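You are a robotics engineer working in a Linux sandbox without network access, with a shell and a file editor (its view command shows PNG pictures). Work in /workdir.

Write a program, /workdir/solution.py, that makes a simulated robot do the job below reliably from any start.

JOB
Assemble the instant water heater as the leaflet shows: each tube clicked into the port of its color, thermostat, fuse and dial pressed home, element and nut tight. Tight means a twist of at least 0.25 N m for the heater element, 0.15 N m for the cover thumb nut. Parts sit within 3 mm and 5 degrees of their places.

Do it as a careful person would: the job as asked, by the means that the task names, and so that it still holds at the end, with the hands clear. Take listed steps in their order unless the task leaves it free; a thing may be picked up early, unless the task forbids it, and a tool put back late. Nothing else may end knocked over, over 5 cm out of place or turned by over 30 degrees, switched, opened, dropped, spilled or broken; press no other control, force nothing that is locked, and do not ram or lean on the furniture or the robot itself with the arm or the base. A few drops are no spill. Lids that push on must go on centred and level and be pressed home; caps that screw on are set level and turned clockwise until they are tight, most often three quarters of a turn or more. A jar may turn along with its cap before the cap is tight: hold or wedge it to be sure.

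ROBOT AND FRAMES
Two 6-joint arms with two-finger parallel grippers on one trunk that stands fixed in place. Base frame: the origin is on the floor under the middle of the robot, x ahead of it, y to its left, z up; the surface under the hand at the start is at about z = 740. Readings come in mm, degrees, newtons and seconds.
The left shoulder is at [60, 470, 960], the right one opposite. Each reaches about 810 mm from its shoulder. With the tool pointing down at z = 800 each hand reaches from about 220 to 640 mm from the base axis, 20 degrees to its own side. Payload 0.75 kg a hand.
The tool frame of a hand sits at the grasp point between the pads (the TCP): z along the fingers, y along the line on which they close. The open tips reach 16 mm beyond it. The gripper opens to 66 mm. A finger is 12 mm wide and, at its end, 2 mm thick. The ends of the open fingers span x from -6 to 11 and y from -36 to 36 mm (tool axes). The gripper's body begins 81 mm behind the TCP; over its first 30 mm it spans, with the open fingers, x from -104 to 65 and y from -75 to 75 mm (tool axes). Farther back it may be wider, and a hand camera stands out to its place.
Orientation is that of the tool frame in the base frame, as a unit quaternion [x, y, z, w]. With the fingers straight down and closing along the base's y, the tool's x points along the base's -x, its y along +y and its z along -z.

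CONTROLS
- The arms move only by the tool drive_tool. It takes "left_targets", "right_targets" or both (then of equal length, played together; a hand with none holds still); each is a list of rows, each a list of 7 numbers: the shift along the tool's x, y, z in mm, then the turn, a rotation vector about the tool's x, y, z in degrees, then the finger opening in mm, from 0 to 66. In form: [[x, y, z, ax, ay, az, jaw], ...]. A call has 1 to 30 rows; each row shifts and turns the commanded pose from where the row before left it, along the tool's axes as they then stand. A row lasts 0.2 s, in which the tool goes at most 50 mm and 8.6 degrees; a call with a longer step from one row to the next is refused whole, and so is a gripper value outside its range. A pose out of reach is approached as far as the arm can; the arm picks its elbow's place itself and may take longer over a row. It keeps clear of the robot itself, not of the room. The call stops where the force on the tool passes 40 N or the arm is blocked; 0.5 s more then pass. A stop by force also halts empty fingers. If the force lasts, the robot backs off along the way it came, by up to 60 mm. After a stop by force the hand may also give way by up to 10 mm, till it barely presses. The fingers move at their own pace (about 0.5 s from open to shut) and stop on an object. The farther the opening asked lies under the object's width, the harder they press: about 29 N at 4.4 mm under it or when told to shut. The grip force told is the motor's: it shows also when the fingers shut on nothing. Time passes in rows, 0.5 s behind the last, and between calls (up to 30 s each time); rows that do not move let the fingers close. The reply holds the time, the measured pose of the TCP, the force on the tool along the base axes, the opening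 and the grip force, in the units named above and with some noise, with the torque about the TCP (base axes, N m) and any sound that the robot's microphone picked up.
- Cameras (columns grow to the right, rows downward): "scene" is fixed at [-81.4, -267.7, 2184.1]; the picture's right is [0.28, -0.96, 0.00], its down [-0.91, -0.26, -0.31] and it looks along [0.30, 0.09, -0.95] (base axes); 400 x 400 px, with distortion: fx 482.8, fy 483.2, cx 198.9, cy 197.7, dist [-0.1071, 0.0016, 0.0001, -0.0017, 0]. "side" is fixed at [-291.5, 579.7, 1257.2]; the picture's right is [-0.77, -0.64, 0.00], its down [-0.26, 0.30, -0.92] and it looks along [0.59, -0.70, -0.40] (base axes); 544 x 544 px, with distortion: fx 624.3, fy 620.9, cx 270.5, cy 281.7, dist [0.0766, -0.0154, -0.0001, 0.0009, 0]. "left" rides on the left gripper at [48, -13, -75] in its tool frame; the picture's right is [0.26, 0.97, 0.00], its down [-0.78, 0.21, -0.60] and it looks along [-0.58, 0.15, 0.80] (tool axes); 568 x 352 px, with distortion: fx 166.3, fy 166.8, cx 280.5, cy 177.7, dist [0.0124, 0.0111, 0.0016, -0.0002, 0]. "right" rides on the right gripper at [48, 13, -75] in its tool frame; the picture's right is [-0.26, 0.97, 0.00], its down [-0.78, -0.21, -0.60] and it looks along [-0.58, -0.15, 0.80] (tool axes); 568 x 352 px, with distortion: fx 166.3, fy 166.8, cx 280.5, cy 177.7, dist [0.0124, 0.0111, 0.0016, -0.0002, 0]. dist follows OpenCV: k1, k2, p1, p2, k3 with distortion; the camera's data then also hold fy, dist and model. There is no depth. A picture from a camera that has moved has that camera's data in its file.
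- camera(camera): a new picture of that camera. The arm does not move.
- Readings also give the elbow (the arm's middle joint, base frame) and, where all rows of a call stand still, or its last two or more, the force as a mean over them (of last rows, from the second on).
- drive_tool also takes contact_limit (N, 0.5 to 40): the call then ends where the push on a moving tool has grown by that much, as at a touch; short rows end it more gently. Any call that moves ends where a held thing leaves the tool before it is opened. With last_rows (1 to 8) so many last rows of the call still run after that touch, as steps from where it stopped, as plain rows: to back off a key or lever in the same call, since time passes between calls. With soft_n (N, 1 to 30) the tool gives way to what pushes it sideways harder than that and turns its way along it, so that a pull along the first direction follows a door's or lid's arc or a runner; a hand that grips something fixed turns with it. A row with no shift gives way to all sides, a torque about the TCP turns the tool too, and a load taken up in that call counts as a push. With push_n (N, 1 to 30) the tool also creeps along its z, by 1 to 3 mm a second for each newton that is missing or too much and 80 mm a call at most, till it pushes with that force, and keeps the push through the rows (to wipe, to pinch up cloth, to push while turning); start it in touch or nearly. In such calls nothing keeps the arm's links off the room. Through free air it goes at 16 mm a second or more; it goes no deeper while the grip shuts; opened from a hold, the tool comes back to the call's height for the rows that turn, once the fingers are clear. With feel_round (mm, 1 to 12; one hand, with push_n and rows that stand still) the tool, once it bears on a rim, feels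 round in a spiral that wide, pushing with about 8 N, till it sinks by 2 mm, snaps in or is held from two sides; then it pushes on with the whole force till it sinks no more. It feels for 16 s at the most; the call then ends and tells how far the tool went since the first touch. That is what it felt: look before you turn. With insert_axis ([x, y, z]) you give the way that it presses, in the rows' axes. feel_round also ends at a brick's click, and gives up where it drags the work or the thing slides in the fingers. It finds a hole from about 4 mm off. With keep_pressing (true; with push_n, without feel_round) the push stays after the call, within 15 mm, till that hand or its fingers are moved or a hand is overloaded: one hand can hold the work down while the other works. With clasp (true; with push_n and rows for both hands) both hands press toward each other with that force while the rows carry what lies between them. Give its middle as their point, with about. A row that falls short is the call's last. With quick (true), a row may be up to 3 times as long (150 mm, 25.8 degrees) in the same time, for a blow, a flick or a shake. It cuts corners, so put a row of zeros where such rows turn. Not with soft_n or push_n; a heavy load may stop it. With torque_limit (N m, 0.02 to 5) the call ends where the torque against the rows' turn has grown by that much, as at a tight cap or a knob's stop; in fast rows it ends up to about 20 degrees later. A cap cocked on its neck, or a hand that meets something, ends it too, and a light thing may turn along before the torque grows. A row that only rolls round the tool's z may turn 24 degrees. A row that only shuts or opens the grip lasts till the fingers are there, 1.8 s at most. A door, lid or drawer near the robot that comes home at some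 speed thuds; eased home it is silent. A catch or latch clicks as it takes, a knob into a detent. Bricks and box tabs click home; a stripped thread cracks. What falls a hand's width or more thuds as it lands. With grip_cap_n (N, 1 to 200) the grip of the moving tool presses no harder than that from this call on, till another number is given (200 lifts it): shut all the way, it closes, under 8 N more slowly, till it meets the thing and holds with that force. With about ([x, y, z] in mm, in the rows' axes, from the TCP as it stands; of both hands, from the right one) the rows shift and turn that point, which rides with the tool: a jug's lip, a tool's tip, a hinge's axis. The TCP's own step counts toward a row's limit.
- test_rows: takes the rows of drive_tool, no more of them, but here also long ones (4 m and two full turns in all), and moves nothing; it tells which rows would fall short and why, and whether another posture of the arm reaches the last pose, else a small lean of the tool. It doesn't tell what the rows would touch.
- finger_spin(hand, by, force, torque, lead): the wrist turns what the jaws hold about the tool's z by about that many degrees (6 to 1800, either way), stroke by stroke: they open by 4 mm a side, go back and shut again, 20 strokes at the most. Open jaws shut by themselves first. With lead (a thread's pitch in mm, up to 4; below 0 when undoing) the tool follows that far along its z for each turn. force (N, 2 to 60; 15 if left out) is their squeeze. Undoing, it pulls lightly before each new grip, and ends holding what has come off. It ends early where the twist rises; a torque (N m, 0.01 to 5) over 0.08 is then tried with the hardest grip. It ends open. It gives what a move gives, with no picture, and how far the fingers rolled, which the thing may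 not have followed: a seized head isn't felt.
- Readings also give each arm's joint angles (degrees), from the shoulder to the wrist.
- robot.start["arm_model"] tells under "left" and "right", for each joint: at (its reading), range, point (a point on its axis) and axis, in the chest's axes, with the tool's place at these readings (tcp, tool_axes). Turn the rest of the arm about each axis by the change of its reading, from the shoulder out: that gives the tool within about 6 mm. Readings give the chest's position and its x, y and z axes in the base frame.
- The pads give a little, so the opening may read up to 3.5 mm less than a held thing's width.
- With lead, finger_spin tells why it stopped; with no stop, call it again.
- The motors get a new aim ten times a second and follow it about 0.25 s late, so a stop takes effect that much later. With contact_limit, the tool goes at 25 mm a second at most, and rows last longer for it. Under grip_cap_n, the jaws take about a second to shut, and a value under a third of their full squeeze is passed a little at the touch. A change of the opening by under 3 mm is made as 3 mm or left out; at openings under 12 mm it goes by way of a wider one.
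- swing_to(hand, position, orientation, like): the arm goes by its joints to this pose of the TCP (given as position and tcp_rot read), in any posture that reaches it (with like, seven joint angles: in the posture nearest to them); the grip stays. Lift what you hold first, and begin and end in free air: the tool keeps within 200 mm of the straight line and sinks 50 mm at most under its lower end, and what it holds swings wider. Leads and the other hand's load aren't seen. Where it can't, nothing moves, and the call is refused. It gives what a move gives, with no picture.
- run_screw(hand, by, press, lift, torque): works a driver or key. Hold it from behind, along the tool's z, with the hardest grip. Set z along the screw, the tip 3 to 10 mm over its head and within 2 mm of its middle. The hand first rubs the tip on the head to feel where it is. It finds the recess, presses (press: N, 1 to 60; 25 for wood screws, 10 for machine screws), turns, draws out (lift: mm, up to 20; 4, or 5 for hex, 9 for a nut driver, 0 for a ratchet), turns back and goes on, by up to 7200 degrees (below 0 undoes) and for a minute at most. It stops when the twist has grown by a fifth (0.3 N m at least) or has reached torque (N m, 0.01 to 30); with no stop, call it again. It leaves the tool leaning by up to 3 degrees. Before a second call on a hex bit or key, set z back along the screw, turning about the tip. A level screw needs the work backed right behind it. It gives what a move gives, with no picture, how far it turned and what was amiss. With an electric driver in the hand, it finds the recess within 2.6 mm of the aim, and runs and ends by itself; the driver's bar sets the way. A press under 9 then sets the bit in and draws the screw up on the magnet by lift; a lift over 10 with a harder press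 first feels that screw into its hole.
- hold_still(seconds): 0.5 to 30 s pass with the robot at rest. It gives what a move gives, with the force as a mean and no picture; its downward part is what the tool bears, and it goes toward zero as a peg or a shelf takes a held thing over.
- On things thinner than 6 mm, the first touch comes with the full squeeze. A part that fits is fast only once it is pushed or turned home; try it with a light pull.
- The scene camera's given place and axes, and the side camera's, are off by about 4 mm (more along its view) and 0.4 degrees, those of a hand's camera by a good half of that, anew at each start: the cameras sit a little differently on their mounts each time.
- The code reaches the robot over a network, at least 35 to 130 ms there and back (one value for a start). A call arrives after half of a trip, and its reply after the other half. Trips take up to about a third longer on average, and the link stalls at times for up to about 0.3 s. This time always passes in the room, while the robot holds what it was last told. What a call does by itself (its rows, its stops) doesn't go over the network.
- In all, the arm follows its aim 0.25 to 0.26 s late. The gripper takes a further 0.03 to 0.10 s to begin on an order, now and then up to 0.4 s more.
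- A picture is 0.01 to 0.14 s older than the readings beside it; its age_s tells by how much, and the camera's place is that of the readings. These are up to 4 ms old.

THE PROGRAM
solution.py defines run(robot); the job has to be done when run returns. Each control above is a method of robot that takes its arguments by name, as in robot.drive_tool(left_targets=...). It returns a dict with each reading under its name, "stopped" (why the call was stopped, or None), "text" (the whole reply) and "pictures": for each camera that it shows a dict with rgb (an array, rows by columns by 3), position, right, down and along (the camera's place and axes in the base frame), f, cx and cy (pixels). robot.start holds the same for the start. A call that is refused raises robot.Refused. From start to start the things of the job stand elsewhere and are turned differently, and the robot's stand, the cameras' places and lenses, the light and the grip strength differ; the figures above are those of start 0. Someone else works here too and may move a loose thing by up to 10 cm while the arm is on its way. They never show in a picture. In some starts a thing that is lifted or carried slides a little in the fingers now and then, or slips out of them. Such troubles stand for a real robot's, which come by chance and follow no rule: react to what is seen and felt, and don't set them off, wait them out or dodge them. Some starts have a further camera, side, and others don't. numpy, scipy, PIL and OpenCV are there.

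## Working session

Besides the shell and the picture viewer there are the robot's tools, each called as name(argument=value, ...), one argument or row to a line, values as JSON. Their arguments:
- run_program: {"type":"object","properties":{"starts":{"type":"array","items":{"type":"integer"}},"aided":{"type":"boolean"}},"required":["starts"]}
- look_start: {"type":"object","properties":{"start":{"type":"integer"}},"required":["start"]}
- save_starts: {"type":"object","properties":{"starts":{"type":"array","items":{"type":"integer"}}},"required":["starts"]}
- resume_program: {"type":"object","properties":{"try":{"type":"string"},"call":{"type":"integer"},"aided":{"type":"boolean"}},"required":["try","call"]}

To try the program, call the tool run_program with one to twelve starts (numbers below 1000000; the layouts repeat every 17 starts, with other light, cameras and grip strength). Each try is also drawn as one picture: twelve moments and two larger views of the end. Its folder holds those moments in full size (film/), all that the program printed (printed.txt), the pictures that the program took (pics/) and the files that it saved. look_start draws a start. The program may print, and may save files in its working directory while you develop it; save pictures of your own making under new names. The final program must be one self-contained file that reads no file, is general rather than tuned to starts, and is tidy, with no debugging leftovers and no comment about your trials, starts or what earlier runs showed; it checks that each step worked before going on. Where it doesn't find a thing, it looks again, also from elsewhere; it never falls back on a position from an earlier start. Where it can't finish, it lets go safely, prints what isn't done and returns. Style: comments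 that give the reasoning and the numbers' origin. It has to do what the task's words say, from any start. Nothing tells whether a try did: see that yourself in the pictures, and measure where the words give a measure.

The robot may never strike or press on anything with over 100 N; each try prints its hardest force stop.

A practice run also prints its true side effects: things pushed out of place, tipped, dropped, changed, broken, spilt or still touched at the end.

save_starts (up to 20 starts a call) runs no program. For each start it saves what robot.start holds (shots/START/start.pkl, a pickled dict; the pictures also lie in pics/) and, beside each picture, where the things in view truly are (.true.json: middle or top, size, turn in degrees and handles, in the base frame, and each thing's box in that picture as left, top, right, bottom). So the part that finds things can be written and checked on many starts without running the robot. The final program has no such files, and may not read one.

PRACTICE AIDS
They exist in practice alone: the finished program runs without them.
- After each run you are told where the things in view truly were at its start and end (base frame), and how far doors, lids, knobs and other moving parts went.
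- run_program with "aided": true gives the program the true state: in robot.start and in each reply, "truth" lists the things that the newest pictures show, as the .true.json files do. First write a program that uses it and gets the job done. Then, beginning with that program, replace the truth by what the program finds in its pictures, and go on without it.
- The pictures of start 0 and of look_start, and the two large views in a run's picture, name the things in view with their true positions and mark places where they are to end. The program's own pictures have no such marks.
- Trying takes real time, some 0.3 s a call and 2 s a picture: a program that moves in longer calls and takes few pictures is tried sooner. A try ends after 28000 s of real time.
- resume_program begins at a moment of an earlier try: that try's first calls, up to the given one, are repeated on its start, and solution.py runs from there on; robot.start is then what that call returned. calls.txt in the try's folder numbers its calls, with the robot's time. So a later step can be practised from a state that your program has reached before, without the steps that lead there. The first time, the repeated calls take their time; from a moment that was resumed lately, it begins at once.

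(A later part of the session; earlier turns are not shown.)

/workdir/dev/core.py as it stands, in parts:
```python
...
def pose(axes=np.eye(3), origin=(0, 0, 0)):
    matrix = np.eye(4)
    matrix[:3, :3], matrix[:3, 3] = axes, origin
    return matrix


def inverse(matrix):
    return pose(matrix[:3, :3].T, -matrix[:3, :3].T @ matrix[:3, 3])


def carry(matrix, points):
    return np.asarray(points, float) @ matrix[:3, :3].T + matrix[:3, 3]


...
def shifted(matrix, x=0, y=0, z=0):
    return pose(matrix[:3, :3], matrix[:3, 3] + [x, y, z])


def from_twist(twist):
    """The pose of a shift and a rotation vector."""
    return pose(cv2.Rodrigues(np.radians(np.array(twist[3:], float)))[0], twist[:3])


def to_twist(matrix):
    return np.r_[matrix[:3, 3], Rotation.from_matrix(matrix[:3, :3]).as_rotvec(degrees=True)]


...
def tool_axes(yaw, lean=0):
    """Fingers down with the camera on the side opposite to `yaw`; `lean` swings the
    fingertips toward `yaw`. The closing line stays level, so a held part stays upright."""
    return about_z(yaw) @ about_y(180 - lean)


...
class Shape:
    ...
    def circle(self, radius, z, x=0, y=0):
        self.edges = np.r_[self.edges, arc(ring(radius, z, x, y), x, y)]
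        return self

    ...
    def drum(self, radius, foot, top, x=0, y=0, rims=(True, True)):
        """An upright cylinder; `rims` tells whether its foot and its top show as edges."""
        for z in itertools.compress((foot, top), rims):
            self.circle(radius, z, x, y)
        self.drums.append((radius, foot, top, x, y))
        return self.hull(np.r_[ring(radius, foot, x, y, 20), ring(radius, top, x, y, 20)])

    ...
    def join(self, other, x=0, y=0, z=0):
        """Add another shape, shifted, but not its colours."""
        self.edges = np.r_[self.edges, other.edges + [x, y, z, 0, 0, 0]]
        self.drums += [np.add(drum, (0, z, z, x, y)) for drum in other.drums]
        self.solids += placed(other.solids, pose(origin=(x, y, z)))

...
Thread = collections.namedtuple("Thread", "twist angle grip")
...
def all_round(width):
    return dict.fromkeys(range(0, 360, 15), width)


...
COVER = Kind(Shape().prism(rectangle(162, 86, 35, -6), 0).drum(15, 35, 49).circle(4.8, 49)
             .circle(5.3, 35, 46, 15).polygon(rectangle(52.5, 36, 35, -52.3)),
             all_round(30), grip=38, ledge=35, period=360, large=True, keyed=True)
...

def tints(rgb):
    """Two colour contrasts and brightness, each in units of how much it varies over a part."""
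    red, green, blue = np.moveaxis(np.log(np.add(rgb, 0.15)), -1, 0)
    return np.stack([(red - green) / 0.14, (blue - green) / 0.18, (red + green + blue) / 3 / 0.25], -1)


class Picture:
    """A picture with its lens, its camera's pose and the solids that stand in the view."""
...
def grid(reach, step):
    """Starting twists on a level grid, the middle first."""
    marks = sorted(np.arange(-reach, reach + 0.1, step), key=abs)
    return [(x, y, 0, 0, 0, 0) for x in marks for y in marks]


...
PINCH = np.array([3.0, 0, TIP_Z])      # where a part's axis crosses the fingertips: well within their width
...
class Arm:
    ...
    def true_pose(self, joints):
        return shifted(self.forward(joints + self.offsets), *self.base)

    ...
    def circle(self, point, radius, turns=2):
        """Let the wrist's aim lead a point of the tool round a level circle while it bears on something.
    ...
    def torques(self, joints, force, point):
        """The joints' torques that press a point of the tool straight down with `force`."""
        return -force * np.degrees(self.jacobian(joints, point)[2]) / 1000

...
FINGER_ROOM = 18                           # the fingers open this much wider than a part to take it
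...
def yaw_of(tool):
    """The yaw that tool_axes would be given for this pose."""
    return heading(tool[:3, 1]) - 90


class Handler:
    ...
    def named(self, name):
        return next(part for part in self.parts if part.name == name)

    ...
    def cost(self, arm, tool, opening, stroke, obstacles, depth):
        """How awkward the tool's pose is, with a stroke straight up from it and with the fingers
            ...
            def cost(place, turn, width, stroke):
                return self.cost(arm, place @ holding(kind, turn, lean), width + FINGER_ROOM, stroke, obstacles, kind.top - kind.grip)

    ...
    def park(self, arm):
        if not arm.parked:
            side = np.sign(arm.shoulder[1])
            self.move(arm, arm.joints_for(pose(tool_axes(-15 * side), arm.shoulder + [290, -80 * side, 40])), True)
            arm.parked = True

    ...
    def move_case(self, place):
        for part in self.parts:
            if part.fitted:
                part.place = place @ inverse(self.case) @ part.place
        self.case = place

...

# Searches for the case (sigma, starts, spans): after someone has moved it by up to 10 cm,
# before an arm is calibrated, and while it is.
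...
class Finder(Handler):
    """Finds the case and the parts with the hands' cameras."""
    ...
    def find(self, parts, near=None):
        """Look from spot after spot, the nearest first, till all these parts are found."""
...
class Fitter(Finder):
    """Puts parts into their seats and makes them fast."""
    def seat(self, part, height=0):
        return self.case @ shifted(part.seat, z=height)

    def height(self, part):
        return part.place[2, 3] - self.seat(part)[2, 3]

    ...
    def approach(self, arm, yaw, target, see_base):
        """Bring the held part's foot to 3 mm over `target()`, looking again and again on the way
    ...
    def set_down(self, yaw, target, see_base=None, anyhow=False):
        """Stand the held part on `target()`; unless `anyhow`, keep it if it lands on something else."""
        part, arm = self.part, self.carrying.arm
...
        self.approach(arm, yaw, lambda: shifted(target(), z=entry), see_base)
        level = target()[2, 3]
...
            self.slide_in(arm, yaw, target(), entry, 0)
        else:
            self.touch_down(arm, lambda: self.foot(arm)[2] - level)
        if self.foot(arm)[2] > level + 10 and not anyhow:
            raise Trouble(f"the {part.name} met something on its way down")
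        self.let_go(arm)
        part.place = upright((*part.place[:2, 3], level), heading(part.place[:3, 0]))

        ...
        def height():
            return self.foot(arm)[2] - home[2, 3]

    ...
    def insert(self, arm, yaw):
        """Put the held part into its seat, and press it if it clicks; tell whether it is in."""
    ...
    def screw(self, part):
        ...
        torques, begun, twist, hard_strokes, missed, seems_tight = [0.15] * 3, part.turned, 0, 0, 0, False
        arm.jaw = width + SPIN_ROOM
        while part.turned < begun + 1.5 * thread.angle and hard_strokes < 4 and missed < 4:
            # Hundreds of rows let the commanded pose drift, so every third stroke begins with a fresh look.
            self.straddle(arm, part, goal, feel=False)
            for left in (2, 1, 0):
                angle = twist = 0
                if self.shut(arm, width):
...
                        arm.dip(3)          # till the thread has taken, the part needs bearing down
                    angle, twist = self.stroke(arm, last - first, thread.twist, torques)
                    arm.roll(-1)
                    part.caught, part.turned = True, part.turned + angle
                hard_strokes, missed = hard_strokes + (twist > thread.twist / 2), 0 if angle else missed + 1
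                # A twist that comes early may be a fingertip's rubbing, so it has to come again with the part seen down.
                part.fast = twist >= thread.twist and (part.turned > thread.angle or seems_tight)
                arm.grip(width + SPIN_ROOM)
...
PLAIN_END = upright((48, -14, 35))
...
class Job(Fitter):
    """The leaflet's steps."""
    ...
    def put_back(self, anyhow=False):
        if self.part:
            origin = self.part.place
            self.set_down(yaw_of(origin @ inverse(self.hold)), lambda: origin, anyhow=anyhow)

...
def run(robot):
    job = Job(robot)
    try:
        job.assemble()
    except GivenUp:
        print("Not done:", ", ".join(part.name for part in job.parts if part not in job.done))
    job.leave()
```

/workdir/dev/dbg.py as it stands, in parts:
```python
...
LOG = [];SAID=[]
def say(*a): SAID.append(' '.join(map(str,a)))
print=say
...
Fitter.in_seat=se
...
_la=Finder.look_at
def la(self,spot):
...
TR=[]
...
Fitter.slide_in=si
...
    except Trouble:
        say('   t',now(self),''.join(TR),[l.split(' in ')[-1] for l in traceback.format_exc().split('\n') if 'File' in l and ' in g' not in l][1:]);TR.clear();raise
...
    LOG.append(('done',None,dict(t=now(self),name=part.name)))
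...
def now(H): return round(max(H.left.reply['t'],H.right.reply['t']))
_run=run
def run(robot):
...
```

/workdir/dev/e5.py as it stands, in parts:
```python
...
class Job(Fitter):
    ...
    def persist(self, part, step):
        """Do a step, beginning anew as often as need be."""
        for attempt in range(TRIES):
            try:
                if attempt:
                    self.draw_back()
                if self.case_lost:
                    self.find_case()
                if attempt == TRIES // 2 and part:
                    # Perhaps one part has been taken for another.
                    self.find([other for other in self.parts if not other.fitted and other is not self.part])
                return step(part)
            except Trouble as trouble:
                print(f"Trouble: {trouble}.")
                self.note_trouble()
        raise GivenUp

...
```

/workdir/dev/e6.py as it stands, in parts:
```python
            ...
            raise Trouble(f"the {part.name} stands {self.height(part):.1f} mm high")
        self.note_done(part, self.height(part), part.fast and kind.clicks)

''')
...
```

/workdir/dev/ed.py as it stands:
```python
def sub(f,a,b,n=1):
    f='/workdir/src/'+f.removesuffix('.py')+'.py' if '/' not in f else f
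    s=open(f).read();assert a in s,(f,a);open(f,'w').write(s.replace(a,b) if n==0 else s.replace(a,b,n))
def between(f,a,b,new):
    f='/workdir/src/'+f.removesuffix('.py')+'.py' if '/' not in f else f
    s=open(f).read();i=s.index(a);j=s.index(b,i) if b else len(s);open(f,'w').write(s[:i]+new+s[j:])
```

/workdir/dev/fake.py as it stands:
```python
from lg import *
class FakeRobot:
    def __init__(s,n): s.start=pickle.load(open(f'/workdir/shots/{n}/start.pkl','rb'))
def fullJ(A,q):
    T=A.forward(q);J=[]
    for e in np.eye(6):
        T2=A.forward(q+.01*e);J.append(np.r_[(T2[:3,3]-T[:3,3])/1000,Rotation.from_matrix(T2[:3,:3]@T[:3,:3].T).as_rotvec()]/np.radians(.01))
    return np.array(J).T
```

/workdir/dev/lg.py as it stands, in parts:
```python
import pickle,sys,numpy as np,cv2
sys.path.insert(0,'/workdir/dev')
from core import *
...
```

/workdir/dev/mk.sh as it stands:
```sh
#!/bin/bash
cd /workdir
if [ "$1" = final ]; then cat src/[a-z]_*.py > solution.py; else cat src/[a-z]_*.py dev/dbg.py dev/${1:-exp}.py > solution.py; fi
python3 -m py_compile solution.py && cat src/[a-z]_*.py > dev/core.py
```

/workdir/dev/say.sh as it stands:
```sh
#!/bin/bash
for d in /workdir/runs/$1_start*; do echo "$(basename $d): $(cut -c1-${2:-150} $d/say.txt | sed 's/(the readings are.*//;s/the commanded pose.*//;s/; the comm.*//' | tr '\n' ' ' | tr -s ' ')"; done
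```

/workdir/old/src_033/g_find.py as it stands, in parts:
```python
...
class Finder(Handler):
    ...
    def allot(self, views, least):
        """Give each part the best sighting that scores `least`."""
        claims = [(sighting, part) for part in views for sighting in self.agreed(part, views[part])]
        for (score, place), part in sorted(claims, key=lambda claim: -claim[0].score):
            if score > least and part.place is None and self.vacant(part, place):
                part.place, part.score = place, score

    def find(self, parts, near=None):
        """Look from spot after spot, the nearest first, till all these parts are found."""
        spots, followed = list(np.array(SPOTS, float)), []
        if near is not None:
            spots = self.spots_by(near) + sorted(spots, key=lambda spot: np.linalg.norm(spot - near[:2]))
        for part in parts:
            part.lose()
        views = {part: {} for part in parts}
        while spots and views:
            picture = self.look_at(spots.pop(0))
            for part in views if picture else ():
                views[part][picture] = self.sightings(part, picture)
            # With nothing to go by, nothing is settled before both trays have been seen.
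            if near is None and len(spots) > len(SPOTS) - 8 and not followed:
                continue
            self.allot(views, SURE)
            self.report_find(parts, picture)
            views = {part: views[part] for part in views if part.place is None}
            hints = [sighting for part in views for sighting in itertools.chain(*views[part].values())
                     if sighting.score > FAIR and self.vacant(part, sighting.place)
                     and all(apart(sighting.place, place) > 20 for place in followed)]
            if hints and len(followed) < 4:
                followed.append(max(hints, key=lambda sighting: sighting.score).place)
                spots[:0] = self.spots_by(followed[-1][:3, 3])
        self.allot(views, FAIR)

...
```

```bash
cd /workdir; cat > /tmp/e2.py <<'EOF'
import sys; sys.path.insert(0,'/workdir/dev')
from ed import *
sub('h_steps','if part.turned < begun + 300 and self.height(part) > 2.5:','if part.turned < begun + 300:')
sub('h_steps','''                    self.report(arm, part, part.turned + angle, torques[-10:])
''','')
between('h_steps','        # A part that is drawn far has a holder','        self.approach(arm, yaw, lambda: shifted(target(), z=entry)','''        # A part that is drawn far stands in a holder, whose mouth has to be found like a seat's.
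        in_holder = part.kind.draw > 12
        entry = part.kind.draw - (8 if in_holder else 2)
''')
sub('h_steps','        if entry > 4:\n','        if in_holder:\n')
sub('g_find','''            self.report_find(parts, picture)
''','')
sub('g_find','part.place, part.score = place, score','part.place = place')
sub('i_job','''        self.note_done(part, self.height(part), part.fast and kind.clicks)
''','')
sub('i_job','''                self.note_trouble()
''','')
D='/workdir/dev/dbg.py'
between(D,'def report(self,arm,part','_la=Finder.look_at','''_st=Fitter.stroke
def st(self,arm,angle,twist,torques):
    r=_st(self,arm,angle,twist,torques);part=self.named('element' if twist>.2 else 'thumb nut')
    LOG.append(('stroke',None,dict(t=arm.reply['t'],name=part.name,turned=part.turned+r[0],torques=(100*np.array(torques[-10:])).astype(int),z=carry(arm.tool,PINCH)[2])));return r
Fitter.stroke=st
''')
sub(D,'Finder.report_find=report_find\n','')
between(D,'def note_done(','def now(','''_in=Job.install
def inst(self,part):
    try: _in(self,part)
    except Trouble:
        say('   t',now(self),''.join(TR),[l.split(' in ')[-1] for l in traceback.format_exc().split('\\n') if 'File' in l and ' in g' not in l][1:]);TR.clear();raise
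    tr=''.join(TR);say('%s:%s%d%s%s'%(part.name[:3],self.carrying.arm.side[0],self.carrying.lean,tr,'t%d'%part.turned if part.turned else 'c' if part.fast else '%.1f'%self.height(part)));TR.clear()
    LOG.append(('done',None,dict(t=now(self),name=part.name)))
Job.install=inst
''')
between(D,'def note_trouble(','_run=run','')
EOF
python3 /tmp/e2.py && dev/mk.sh hook; python3 dev/lint.py dev/core.py; awk 'length>125{print FILENAME":"FNR": "length": "$0}' src/*.py; head -30 src/a_geom.py
```

```text
unused [] []
long [696, 844, 927, 933, 1020, 1058, 1152, 1459, 1769, 1802, 1815]
src/b_parts.py:61: 126: FUSE = Kind(Shape().drum(7.3, 0, 15.8, rims=(False, True)).circle(7.7, 1.7), all_round(15), grip=7, face=(16, 0), clicks=True)
src/b_parts.py:69: 129: TUBE = Kind(Shape().drum(7, 70, 99, rims=(True, False)).circle(6.4, 100).circle(3.85, 100).drum(4.05, 0, 70, rims=(True, False)),
src/c_see.py:7: 128: COLOURS = {"orange": ((1.12, 0.58, 0.31), 1, 1.3), "brown": ((0.67, 0.52, 0.42), 1, 1), "green": ((0.44, 0.74, 0.49), 1.2, 1.2),
src/c_see.py:8: 126:            "ivory": ((1.33, 1.25, 1.15), 1, 1), "brass": ((0.85, 0.66, 0.31), 1.4, 1.4), "yellow": ((1.3, 1.1, 0.42), 1.3, 2),
src/c_see.py:9: 127:            "grey": ((0.8, 0.8, 0.8), 1, 1), "silver": ((0.92, 0.92, 0.94), 1, 1.7), "charcoal": ((0.39, 0.38, 0.38), 1.1, 1.1),
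src/d_arm.py:144: 126:         return np.array([0, -shoulder, -elbow, 0, 0.1, 0]), np.array([0.33, 0.6 * max(shoulder, 0.5), 0.42, 0.16, 0.16, 0.25])
src/d_arm.py:161: 130:                   orientation=Rotation.from_matrix(tool[:3, :3]).as_quat().tolist(), like=self.reply[self.side + "_joint angles"])
src/d_arm.py:186: 131:         return [self.joints_for(pose(begin[:3, :3] @ cv2.Rodrigues(share * turn)[0], begin[:3, 3] + share * (goal - begin)[:3, 3]))
src/f_hands.py:10: 137: IN_HAND = {True: [(1.5, 0.5, 1.5, 1, 2.5, 1.5), (4, 0.7, 4, 1.5, 7, 6)], False: [(1.5, 0.5, 0.3, 0.3, 0.5, 1.5), (4, 0.7, 1, 0.3, 2, 6)]}
src/f_hands.py:93: 134:                 return self.cost(arm, place @ holding(kind, turn, lean), width + FINGER_ROOM, stroke, obstacles, kind.top - kind.grip)
src/f_hands.py:99: 138:                     there, end_turn = min(put(other % 360, width) for other in range(turn, turn + 360, kind.period if kind.keyed else 15))
src/f_hands.py:148: 127:             turning = [wrapped(yaw_of(arm.true_pose(joints + step)) - yaw_of(arm.true_pose(joints))) for step in np.eye(6)[3:]]
src/f_hands.py:186: 132:         usual, mishap = (measure_widely(part.kind.shape, part.place, sigma, [picture], grid(reach, 4), 1.5 * reach, screens=screens)
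src/f_hands.py:224: 136:             match = measure_widely(CASE, self.case, (6, 6, 2, 0.5, 0.5, 4), [picture], starts, spans=(7, 4, 3, 2, 1.5), screens=screens)
src/g_find.py:14: 127: SURVEY = {"right": [(0, 0, 10, 0, 130), (70, 0, 0, 20, 110), (-70, 0, 0, -20, 110), (0, 30, 40, 0, 110), (0, 0, -100, 0, 100)],
src/g_find.py:15: 132:           "left": [(0, 20, 0, 0, 140), (0, 35, 20, 0, 120), (50, 15, -20, 20, 120), (-50, 15, -20, -20, 120), (0, 0, -150, 0, 100)]}
src/g_find.py:99: 130:                 match = measure_widely(kind.shape, place, sigma, [picture], starts, spans=(3, 2, 1.5), screens=kind.holder(place))
src/h_steps.py:101: 136:             self.approach(arm, yaw, lambda: shifted(self.seat(part, part.entry), *offer), None if part.kind is COVER else self.see_case)
src/h_steps.py:222: 128:                     choices.append((np.ptp(run) - 2 * spare - 3 * lean - abs(swing) / 5, tool, run[0] + spare, run[-1] - spare))
src/i_job.py:20: 128:         return min((self.plan(arm, part, target, entry, source) for arm in (self.right, self.left)), key=lambda plan: plan.cost)
src/i_job.py:40: 127:         self.set_down(self.carrying.yaw, lambda: cover.place @ PLAIN_END, lambda picture: self.see_standing(picture, cover, 8))
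src/i_job.py:90: 128:         # A click or a tight thread is proof enough; else the picture, which is good to a millimetre, has to show the part down.
src/i_job.py:125: 137:                     self.find([other for other in self.parts if not other.fitted and other.kind is not COVER and other is not self.part])
src/i_job.py:158: 131:         self.parts = [part for _, alike in itertools.groupby(self.parts, lambda part: part.kind) for part in farthest_first(alike)]
src/i_job.py:171: 134:         for step in (self.draw_back, lambda: self.put_back(anyhow=True), lambda: self.park(self.right), lambda: self.park(self.left)):
import collections
import dataclasses
import functools
import itertools
import re

import cv2
import numpy as np
from scipy.optimize import least_squares
from scipy.spatial import ConvexHull
from scipy.spatial.transform import Rotation


class Trouble(Exception):
    """A step did not work; the text says what was seen or felt."""


class Stopped(Trouble):
    """The robot ended a move early."""


class GivenUp(Exception):
    """A step failed every time it was tried."""


# ---------------------------------------------------------------- poses
# Poses are 4 x 4 matrices in mm; angles are in degrees throughout.

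def pose(axes=np.eye(3), origin=(0, 0, 0)):
    matrix = np.eye(4)
```

```bash
cd /workdir; awk 'length>120 && length<=125{print FILENAME":"FNR": "length": "$0}' src/*.py; cat dev/lint.py
```

```text
src/a_geom.py:204: 122:                     # Long sides tell little of where a stem ends, so the near third of its foot counts more than they do.
src/b_parts.py:58: 124:                all_round(44), grip=71, ledge=None, perch=3, draw=80, period=45, large=True, thread=Thread(0.25, 1040, 73.5))
src/b_parts.py:62: 123: COLLET = Kind(Shape().drum(10.05, 6, 14).circle(5.65, 14).circle(4.3, 12.5), all_round(20), grip=8, draw=12, face=(14, 12))
src/b_parts.py:116: 122:     collets = {colour: Part(f"collet for the {colour} port", COLLET, spot, 5.8, 6, 1.8) for colour, spot in PORTS.items()}
src/b_parts.py:125: 123:             *[Part(f"{colour} tube", TUBE, spot, 0, 19.8, 2.5, collets[colour], colour) for colour, spot in PORTS.items()]]
src/c_see.py:141: 124:     return max((measure(shape, guess, sigma, pictures, start=start, pivot=pivot, **options) for start in starts), key=merit)
src/d_arm.py:75: 122:         self.mount = self.read_mount = from_twist(to_twist(inverse(tool) @ Picture(robot.start["pictures"][side]).camera))
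src/d_arm.py:179: 123:         aims = [joints + lead + way * band for joints, way in zip(timed[1:], going) for lead, band in [self.slack(joints)]]
src/d_arm.py:316: 122:         likely = np.r_[0.7, 0.7, 0.7, 3, 3, 4, 3, 3, 1, [0.3] * 3, [0.3] * 3, [0.01] * 4 if known else [30, 30, 0.01, 30]]
src/f_hands.py:46: 122:         # The held part, its pose in the tool's frame (now, and when it was gripped), and the plan by which it is carried.
src/f_hands.py:111: 124:         tops = [part.place[2, 3] + part.kind.top for part in self.parts if part.place is not None and part is not self.part]
src/g_find.py:95: 125:                 match = measure_widely(kind.shape, place, (8, 8, 6, 3, 3, 6), [picture], grid(5, 5), spans=(6, 4, 3, 2, 1.5))
src/g_find.py:173: 125:         """Where the case may stand: by its edges near where it stood, else by its red and blue ports, which collets hide."""
src/g_find.py:198: 123:             tool = pose(tool_axes(outward + yaw, lean), case[:3, 3] + about_z(outward) @ np.subtract(offset, (back, 0, 0)))
src/h_steps.py:151: 124:             choices.append((lean / 2 + self.cost(arm, self.seat(part) @ tool, opening, 12, obstacles, 0), arm, tool, point))
src/h_steps.py:168: 125:         self.press(arm, part, arm.tool, point, lambda: carry(arm.tool, point)[2] - self.seat(part, height)[2, 3], FROM_ABOVE)
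src/h_steps.py:272: 121:                 # A twist that comes early may be a fingertip's rubbing, so it has to come again with the part seen down.
import ast,builtins,sys
src=open(sys.argv[1]).read();t=ast.parse(src)
names=set(dir(builtins));attrs=set();used=set()
for n in ast.walk(t):
    if isinstance(n,(ast.FunctionDef,ast.ClassDef)): names.add(n.name);attrs.add(n.name)
    if isinstance(n,ast.arg): names.add(n.arg)
    if isinstance(n,ast.Name) and isinstance(n.ctx,ast.Store): names.add(n.id);attrs.add(n.id)
    if isinstance(n,ast.alias): names.add((n.asname or n.name).split('.')[0])
    if isinstance(n,ast.ExceptHandler) and n.name: names.add(n.name)
    if isinstance(n,ast.Attribute) and isinstance(n.ctx,ast.Store): attrs.add(n.attr)
for n in ast.walk(t):
    if isinstance(n,ast.Name) and isinstance(n.ctx,ast.Load):
        used.add(n.id)
        if n.id not in names: print('undefined',n.id,n.lineno)
    if isinstance(n,ast.Attribute) and isinstance(n.ctx,ast.Load):
        used.add(n.attr)
        if isinstance(n.value,ast.Name) and n.value.id in('self','arm','part','kind','job','picture','match','cover') and n.attr not in attrs: print('no attr',n.value.id,n.attr,n.lineno)
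print('unused',[n.name for n in ast.walk(t) if isinstance(n,(ast.FunctionDef,ast.ClassDef)) and n.name not in used and not n.name.startswith('__')],[x.id for n in t.body if isinstance(n,ast.Assign) for x in ast.walk(n) if isinstance(x,ast.Name) and x.id not in used])
print('long',[i+1 for i,l in enumerate(src.split('\n')) if len(l)>130])
```

```bash
cd /workdir; cp dev/core.py /tmp/core_before.py; cat > /tmp/e3.py <<'EOF'
import sys; sys.path.insert(0,'/workdir/dev')
from ed import *
def brk(f, before, after, indent):
    sub(f, before + ' ' + after, before + '\n' + ' '*indent + after)
sub('a_geom','# Long sides tell little of where a stem ends, so the near third of its foot counts more than they do.','# Long sides tell little of where a stem ends, so its foot\'s near third counts more than they do.')
brk('b_parts','period=45, large=True,','thread=Thread(0.25',15)
brk('b_parts','.circle(7.7, 1.7),','all_round(15)',12)
brk('b_parts','.circle(4.3, 12.5),','all_round(20)',14)
sub('b_parts','.circle(3.85, 100).drum(4.05','.circle(3.85, 100)\n            .drum(4.05')
brk('b_parts','COLLET, spot, 5.8, 6, 1.8)','for colour, spot',15)
brk('b_parts','collets[colour], colour)','for colour, spot',14)
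between('c_see','COLOURS = {','def tints','''COLOURS = {"orange": ((1.12, 0.58, 0.31), 1, 1.3), "brown": ((0.67, 0.52, 0.42), 1, 1),
           "green": ((0.44, 0.74, 0.49), 1.2, 1.2), "ivory": ((1.33, 1.25, 1.15), 1, 1),
           "brass": ((0.85, 0.66, 0.31), 1.4, 1.4), "yellow": ((1.3, 1.1, 0.42), 1.3, 2),
           "grey": ((0.8, 0.8, 0.8), 1, 1), "silver": ((0.92, 0.92, 0.94), 1, 1.7),
           "charcoal": ((0.39, 0.38, 0.38), 1.1, 1.1), "black": ((0.18, 0.17, 0.15), 1.5, 2),
           "pink": ((1.03, 0.67, 0.57), 1, 1), "red": ((0.84, 0.27, 0.18), 2, 2),
           "blue": ((0.33, 0.46, 0.75), 1.5, 1.5), "white": ((1.05, 1.02, 0.99), 1.1, 1.1)}


''')
brk('c_see','for start in starts),','key=merit)',15)
sub('d_arm','''        self.mount = self.read_mount = from_twist(to_twist(inverse(tool) @ Picture(robot.start["pictures"][side]).camera))
''','''        camera = Picture(robot.start["pictures"][side]).camera
        self.mount = self.read_mount = from_twist(to_twist(inverse(tool) @ camera))
''')
sub('d_arm','''        return np.array([0, -shoulder, -elbow, 0, 0.1, 0]), np.array([0.33, 0.6 * max(shoulder, 0.5), 0.42, 0.16, 0.16, 0.25])''','''        return (np.array([0, -shoulder, -elbow, 0, 0.1, 0]),
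                np.array([0.33, 0.6 * max(shoulder, 0.5), 0.42, 0.16, 0.16, 0.25]))''')
brk('d_arm','.as_quat().tolist(),','like=',18)
brk('d_arm','aims = [joints + lead + way * band','for joints, way',16)
brk('d_arm','cv2.Rodrigues(share * turn)[0],','begin[:3, 3] +',37)
brk('d_arm','[0.3] * 3, [0.3] * 3,','[0.01] * 4',23)
brk('f_hands','(4, 0.7, 4, 1.5, 7, 6)],','False:',11)
sub('f_hands',"# The held part, its pose in the tool's frame (now, and when it was gripped), and the plan by which it is carried.","# The held part, its pose in the tool's frame (now, and when it was gripped), and the plan for carrying it.")
brk('f_hands','width + FINGER_ROOM, stroke, obstacles,','kind.top',33)
brk('f_hands','min(put(other % 360, width)','for other',42)
brk('f_hands','tops = [part.place[2, 3] + part.kind.top','for part',16)
brk('f_hands','yaw_of(arm.true_pose(joints)))','for step in',23)
brk('f_hands','grid(reach, 4), 1.5 * reach,','screens=screens)',40)
brk('f_hands','[picture], starts,','spans=(7, 4, 3, 2, 1.5)',35)
between('g_find','SURVEY = {','# Searches for the case','''SURVEY = {"right": [(0, 0, 10, 0, 130), (70, 0, 0, 20, 110), (-70, 0, 0, -20, 110),
                    (0, 30, 40, 0, 110), (0, 0, -100, 0, 100)],
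          "left": [(0, 20, 0, 0, 140), (0, 35, 20, 0, 120), (50, 15, -20, 20, 120),
                   (-50, 15, -20, -20, 120), (0, 0, -150, 0, 100)]}

''')
brk('g_find','[picture], grid(5, 5),','spans=(6, 4',39)
brk('g_find','[picture], starts, spans=(3, 2, 1.5),','screens=kind.holder',39)
sub('g_find','"""Where the case may stand: by its edges near where it stood, else by its red and blue ports, which collets hide."""','"""Where the case may stand: by its edges near where it stood, else by its red and blue\n        ports, which show only till the collets are in."""')
brk('g_find','tool = pose(tool_axes(outward + yaw, lean),','case[:3, 3] + about_z',24)
brk('h_steps','part.entry), *offer),','None if part.kind is COVER',26)
sub('h_steps','''            choices.append((lean / 2 + self.cost(arm, self.seat(part) @ tool, opening, 12, obstacles, 0), arm, tool, point))
''','''            cost = lean / 2 + self.cost(arm, self.seat(part) @ tool, opening, 12, obstacles, 0)
            choices.append((cost, arm, tool, point))
''')
brk('h_steps','self.seat(part, height)[2, 3],','FROM_ABOVE)',19)
sub('h_steps','''                    choices.append((np.ptp(run) - 2 * spare - 3 * lean - abs(swing) / 5, tool, run[0] + spare, run[-1] - spare))
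''','''                    merit = np.ptp(run) - 2 * spare - 3 * lean - abs(swing) / 5
                    choices.append((merit, tool, run[0] + spare, run[-1] - spare))
''')
sub('h_steps',"# A twist that comes early may be a fingertip's rubbing, so it has to come again with the part seen down.","# An early twist may be a fingertip's rubbing, so it has to come again with the part seen down.")
brk('i_job','(self.right, self.left)),','key=lambda plan',19)
brk('i_job','lambda: cover.place @ PLAIN_END,','lambda picture',22)
sub('i_job',"# A click or a tight thread is proof enough; else the picture, which is good to a millimetre, has to show the part down.","# A click or a tight thread is proof enough; else the picture, good to a millimetre, has to show the part down.")
brk('i_job','self.find([other for other in self.parts','if not other.fitted',31)
brk('i_job','lambda part: part.kind)','for part in farthest_first',22)
brk('i_job','lambda: self.put_back(anyhow=True),','lambda: self.park(self.right)',21)
sub('a_geom','import collections\n','''"""Assembles the instant water heater in the leaflet's order: gasket, element, thermostat, fuse,
collets, cover, thumb nut, dial, tubes.

The arms are soft and their readings are some degrees off, so every fine move is measured in a
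hand camera's picture, which shows the fingers, the held part and its seat together. A step counts
as done on a click, on the twist of a tight thread, or on a picture of the part down in its seat.
"""
import collections
''')
EOF
python3 /tmp/e3.py && dev/mk.sh hook; python3 dev/lint.py dev/core.py; awk 'length>120{print FILENAME":"FNR": "length": "$0}' src/*.py
python3 - <<'EOF'
import ast,difflib
a,b=(ast.unparse(ast.parse(open(f).read())).split('\n') for f in('/tmp/core_before.py','/workdir/dev/core.py'))
print('\n'.join(l[:170] for l in difflib.unified_diff(a,b,n=0,lineterm='')))
EOF
python3 - <<'EOF'
import pickle,glob
for s in (54,46,55,47,48,49,50,51,53):
    pass
EOF
```

```text
unused [] []
long []
--- 
+++ 
@@ -0,0 +1,7 @@
+"""Assembles the instant water heater in the leaflet's order: gasket, element, thermostat, fuse,
+collets, cover, thumb nut, dial, tubes.
+
+The arms are soft and their readings are some degrees off, so every fine move is measured in a
+hand camera's picture, which shows the fingers, the held part and its seat together. A step counts
+as done on a click, on the twist of a tight thread, or on a picture of the part down in its seat.
+"""
@@ -473 +480,2 @@
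-        self.mount = self.read_mount = from_twist(to_twist(inverse(tool) @ Picture(robot.start['pictures'][side]).camera))
+        camera = Picture(robot.start['pictures'][side]).camera
+        self.mount = self.read_mount = from_twist(to_twist(inverse(tool) @ camera))
@@ -1111 +1119,2 @@
-        """Where the case may stand: by its edges near where it stood, else by its red and blue ports, which collets hide."""
+        """Where the case may stand: by its edges near where it stood, else by its red and blue
+        ports, which show only till the collets are in."""
@@ -1293 +1302,2 @@
-            choices.append((lean / 2 + self.cost(arm, self.seat(part) @ tool, opening, 12, obstacles, 0), arm, tool, point))
+            cost = lean / 2 + self.cost(arm, self.seat(part) @ tool, opening, 12, obstacles, 0)
+            choices.append((cost, arm, tool, point))
@@ -1358 +1368,2 @@
-                    choices.append((np.ptp(run) - 2 * spare - 3 * lean - abs(swing) / 5, tool, run[0] + spare, run[-1] - spare))
+                    merit = np.ptp(run) - 2 * spare - 3 * lean - abs(swing) / 5
+                    choices.append((merit, tool, run[0] + spare, run[-1] - spare))
```

run_program(
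  starts=[54,46,55],
)

```text
start 54: the program ran to its end; ended at 3327 s after 1836 calls; force stops 2, the hardest at 40 N; side effects: none; picture: runs/034_start54/film.png
truly, at the start (base frame, mm): instant heater case middle [459.0, -69.0, 839.0], turned -121.0 degrees; heater gasket middle [321.0, 271.0, 748.0], turned -93.0 degrees; port collet middle [404.0, -272.0, 751.0], turned -90.0 degrees; port collet middle [404.0, -342.0, 751.0], turned -90.0 degrees; port collet middle [404.0, -412.0, 751.0], turned -90.0 degrees; wiring cover middle [506.0, 190.0, 768.0], turned -93.0 degrees; heater element middle [318.0, 131.0, 790.0], turned -93.0 degrees; thermostat middle [322.0, 201.0, 766.0], turned -93.0 degrees; thermal fuse middle [396.0, 267.0, 752.0], turned -93.0 degrees; cover thumb nut middle [324.0, -292.0, 750.0], turned -90.0 degrees; thermostat dial middle [324.0, -392.0, 751.0], turned -90.0 degrees; blue inlet tube middle [504.0, -271.0, 794.0], turned -90.0 degrees; white vent tube middle [504.0, -341.0, 794.0], turned -90.0 degrees; red outlet tube middle [504.0, -411.0, 794.0], turned -90.0 degrees; tube tray middle [424.0, -342.0, 757.0], turned -90.0 degrees; heater tray middle [422.0, 195.0, 778.0], turned -93.0 degrees
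truly, at the end (base frame, mm): instant heater case middle [459.0, -73.0, 839.0], turned -120.0 degrees; heater gasket middle [465.0, -23.0, 883.0], turned 162.0 degrees; port collet middle [467.0, -197.0, 750.0], turned -83.0 degrees; port collet middle [471.0, -145.0, 897.0], turned -108.0 degrees; port collet middle [528.0, -50.0, 892.0], turned 52.0 degrees; wiring cover middle [442.0, -63.0, 903.0], turned -121.0 degrees; heater element middle [465.0, -22.0, 861.0], turned -124.0 degrees; thermostat middle [428.0, -115.0, 902.0], turned -120.0 degrees; thermal fuse middle [395.0, -96.0, 887.0], turned 119.0 degrees; cover thumb nut middle [439.0, -68.0, 934.0], turned -104.0 degrees; thermostat dial middle [428.0, -115.0, 922.0], turned -63.0 degrees; blue inlet tube middle [528.0, -50.0, 929.0], turned -59.0 degrees; white vent tube middle [504.0, -341.0, 794.0], turned -90.0 degrees; red outlet tube middle [504.0, -411.0, 794.0], turned -90.0 degrees; tube tray middle [424.0, -341.0, 757.0], turned -90.0 degrees; heater tray middle [421.0, 194.0, 778.0], turned -93.0 degrees

start 46: the program ran to its end; ended at 2133 s after 1280 calls; force stops 0; side effects: none; picture: runs/034_start46/film.png
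truly, at the start (base frame, mm): instant heater case middle [369.0, -122.0, 839.0], turned -114.0 degrees; heater gasket middle [345.0, 223.0, 748.0], turned -89.0 degrees; port collet middle [401.0, -320.0, 751.0], turned -86.0 degrees; port collet middle [406.0, -390.0, 751.0], turned -86.0 degrees; port collet middle [411.0, -460.0, 751.0], turned -86.0 degrees; wiring cover middle [535.0, 155.0, 768.0], turned -89.0 degrees; heater element middle [351.0, 83.0, 790.0], turned -89.0 degrees; thermostat middle [350.0, 153.0, 766.0], turned -89.0 degrees; thermal fuse middle [420.0, 224.0, 752.0], turned -89.0 degrees; cover thumb nut middle [323.0, -346.0, 750.0], turned -86.0 degrees; thermostat dial middle [330.0, -445.0, 751.0], turned -86.0 degrees; blue inlet tube middle [501.0, -313.0, 794.0], turned -86.0 degrees; white vent tube middle [506.0, -383.0, 794.0], turned -86.0 degrees; red outlet tube middle [511.0, -452.0, 794.0], turned -86.0 degrees; tube tray middle [426.0, -388.0, 757.0], turned -86.0 degrees; heater tray middle [450.0, 154.0, 778.0], turned -89.0 degrees
truly, at the end (base frame, mm): instant heater case middle [368.0, -121.0, 839.0], turned -115.0 degrees; heater gasket middle [369.0, -70.0, 883.0], turned -160.0 degrees; port collet middle [411.0, -141.0, 892.0], turned 53.0 degrees; port collet middle [388.0, -191.0, 892.0], turned -161.0 degrees; port collet middle [434.0, -91.0, 892.0], turned 40.0 degrees; wiring cover middle [349.0, -114.0, 903.0], turned -115.0 degrees; heater element middle [369.0, -70.0, 861.0], turned -87.0 degrees; thermostat middle [342.0, -166.0, 902.0], turned -115.0 degrees; thermal fuse middle [307.0, -151.0, 887.0], turned 128.0 degrees; cover thumb nut middle [347.0, -118.0, 934.0], turned -62.0 degrees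; thermostat dial middle [342.0, -166.0, 922.0], turned -32.0 degrees; blue inlet tube middle [434.0, -91.0, 929.0], turned -51.0 degrees; white vent tube middle [411.0, -141.0, 929.0], turned -50.0 degrees; red outlet tube middle [389.0, -191.0, 929.0], turned -46.0 degrees; tube tray middle [426.0, -388.0, 757.0], turned -86.0 degrees; heater tray middle [448.0, 152.0, 778.0], turned -89.0 degrees

start 55: the program ran to its end; ended at 2098 s after 1179 calls; force stops 1, the hardest at 40 N; side effects: none; picture: runs/034_start55/film.png
truly, at the start (base frame, mm): instant heater case middle [435.0, -65.0, 839.0], turned -61.0 degrees; heater gasket middle [332.0, 266.0, 748.0], turned -83.0 degrees; port collet middle [401.0, -258.0, 751.0], turned -87.0 degrees; port collet middle [405.0, -328.0, 751.0], turned -87.0 degrees; port collet middle [409.0, -398.0, 751.0], turned -87.0 degrees; wiring cover middle [529.0, 219.0, 768.0], turned -83.0 degrees; heater element middle [353.0, 127.0, 790.0], turned -83.0 degrees; thermostat middle [345.0, 197.0, 766.0], turned -83.0 degrees; thermal fuse middle [407.0, 275.0, 752.0], turned -83.0 degrees; cover thumb nut middle [322.0, -282.0, 750.0], turned -87.0 degrees; thermostat dial middle [328.0, -382.0, 751.0], turned -87.0 degrees; blue inlet tube middle [501.0, -253.0, 794.0], turned -87.0 degrees; white vent tube middle [505.0, -323.0, 794.0], turned -87.0 degrees; red outlet tube middle [509.0, -392.0, 794.0], turned -87.0 degrees; tube tray middle [425.0, -327.0, 757.0], turned -87.0 degrees; heater tray middle [445.0, 209.0, 778.0], turned -83.0 degrees
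truly, at the end (base frame, mm): instant heater case middle [432.0, -66.0, 839.0], turned -59.0 degrees; heater gasket middle [390.0, -37.0, 883.0], turned -92.0 degrees; port collet middle [445.0, 6.0, 892.0], turned 149.0 degrees; port collet middle [474.0, -41.0, 892.0], turned -49.0 degrees; port collet middle [501.0, -89.0, 892.0], turned -56.0 degrees; wiring cover middle [416.0, -76.0, 903.0], turned -60.0 degrees; heater element middle [391.0, -36.0, 861.0], turned -107.0 degrees; thermostat middle [454.0, -113.0, 902.0], turned -59.0 degrees; thermal fuse middle [422.0, -132.0, 887.0], turned -174.0 degrees; cover thumb nut middle [418.0, -81.0, 934.0], turned -84.0 degrees; thermostat dial middle [454.0, -113.0, 922.0], turned -103.0 degrees; blue inlet tube middle [445.0, 6.0, 929.0], turned -77.0 degrees; white vent tube middle [473.0, -41.0, 929.0], turned -56.0 degrees; red outlet tube middle [501.0, -88.0, 929.0], turned -55.0 degrees; tube tray middle [423.0, -328.0, 757.0], turned -87.0 degrees; heater tray middle [444.0, 208.0, 778.0], turned -83.0 degrees
```

```bash
cd /workdir; dev/say.sh 034 2500; cat dev/vw.py | head -60; cat dev/lq.py
```

```text
034_start46: gas:r0+0.1 HOOK element t 374 + ['install', 'put_in'] Trouble: the element does not go into its seat. ele:r12+t1107 t 938 ------- ['install', 'put_in'] Trouble: the thermostat does not go into its seat. the:r0-+c fus:r0+c col:r0+1.0 col:r0+0.9 col:r0+-0.7 cov:r0+-0.2 thu:r0+t2180 dia:r0+c blu:r0+c whi:r0+c red:r0+c 
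034_start54:  t 305 +u------ ['install', 'put_in', 'ins', 'insert', 'held_goal'] Trouble: the gasket lies too far askew in the fingers. t 352 -- ['install', 'put_in', 'ins', 'insert', 'approach', 'held_goal'] Trouble: the gasket lies too far askew in the fingers. t 402 ['install', 'put_in', 'fetch', 'take', 'pick', 'straddle', 'ss', 'see_standing'] Trouble: the gasket is not where it was seen. gas:r9+0.1 ele:r21+t1140 the:r0+c fus:r0?+c ! 1461 stopped in row 6 (right hand): the force on the tool passed its limit at 40 N col:r18+-0.4 col:r6+-0.2 col:r0+1.0 cov:r0+-0.1 thu:r0+t2240 dia:r0+c blu:r24+c t 2293 uuuu ['install', 'put_in', 'see_seated'] Trouble: the collet for the white port is not seen in its seat. ! 2325 stopped in row 2 (right hand): the force on the tool passed its limit at 40 N t 2325 ['install', 'put_in', 'fetch', 'take', 'pick', 'shut', 'send'] Trouble: stopped in row 2 (right hand): the force on the tool passed its limit at 40 N ! 2327 heard: thud t 2337 ['install', 'put_in', 'fetch', 'take', 'pick', 'straddle', 'ss', 'see_standing'] Trouble: the collet for the white port is not where it was seen. t 2462 ['install', 'put_in', 'fetch', 'take', 'locate'] Trouble: the collet for the white port cannot be found. t 2569 ['install', 'put_in', 'fetch', 'take', 'locate'] Trouble: the collet for the white port cannot be found. t 2676 ['install', 'put_in', 'fetch', 'take', 'locate'] Trouble: the collet for the white port cannot be found. t 2880 ['install', 'put_in', 'fetch', 'take', 'locate'] Trouble: the collet for the white port cannot be found. t 2994 ['install', 'put_in', 'fetch', 'take', 'locate'] Trouble: the collet for the white port cannot be found. t 3111 ['install', 'put_in', 'fetch', 'take', 'locate'] Trouble: the collet for the white port cannot be found.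 t 3212 ['install', 'put_in', 'fetch', 'take', 'locate'] Trouble: the collet for the white port cannot be found. t 3319 ['install', 'put_in', 'fetch', 'take', 'locate'] Trouble: the collet for the white port cannot be found. Not done: white tube, red tube 
034_start55: gas:l9+-0.0 ele:l15+t1107 the:r0-+c fus:r0+c ! 1062 stopped in row 5 (left hand): the force on the tool passed its limit at 40 N col:l9+-0.0 col:r9+0.2 col:r6+0.2 cov:r0+0.0 thu:r0+t2200 dia:r0+c HOOK blue tube t 1886 + ['install', 'put_in'] Trouble: the blue tube does not go into its seat. blu:r21+c whi:r15+c red:r12+c 
from fake import *
KN={p.name:p.kind for p in all_parts()}
def view(run,sel=None,half=90,sc=2.1,cols=4,out='/workdir/v/a.png',marks=True):
    ims=[]
    for i,(tag,p,k) in enumerate(load(run)):
        if p is None or (sel and not sel(i,tag,k)): continue
        mk=[];scr=[]
        if k.get('place') is not None and k.get('name'):
            sh=KN[k['name']].shape;mk.append((drawn(p,sh,k['place']),(0,255,0)));scr=placed(sh.solids,k['place'])
        if k.get('case') is not None: mk.append((drawn(p,CASE,k['case'],scr),(255,0,255)))
        ims.append(zoom(p,carry(p.tool,[0,0,22]),half,sc,f"{i} {tag} {k.get('name')}"[:34],mk if marks else (),1.2))
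    sheet(ims,cols,out)
if __name__=='__main__': view(sys.argv[1])
from fake import *
import sys
L=load(sys.argv[1]);t0,t1=float(sys.argv[2]),float(sys.argv[3]);t=0
for i,(tag,p,k) in enumerate(L):
    if tag in('stroke','trial','find','done'): continue
    if p is None: t=k['t']
    if not t0<=t<=t1: continue
    if p is not None: print(i,'PIC',tag,k.get('name'));continue
    print(i,'%.0f'%t,k['side'][0],tag[:6].ljust(6),k['q'].round(1),'a-q',(k['aim']-k['q']).round(1),carry(k['tool'],PINCH).round(1),'%.0f'%k['open'],'Fz%.0f'%k['F'][2],k['text'][:40])
```

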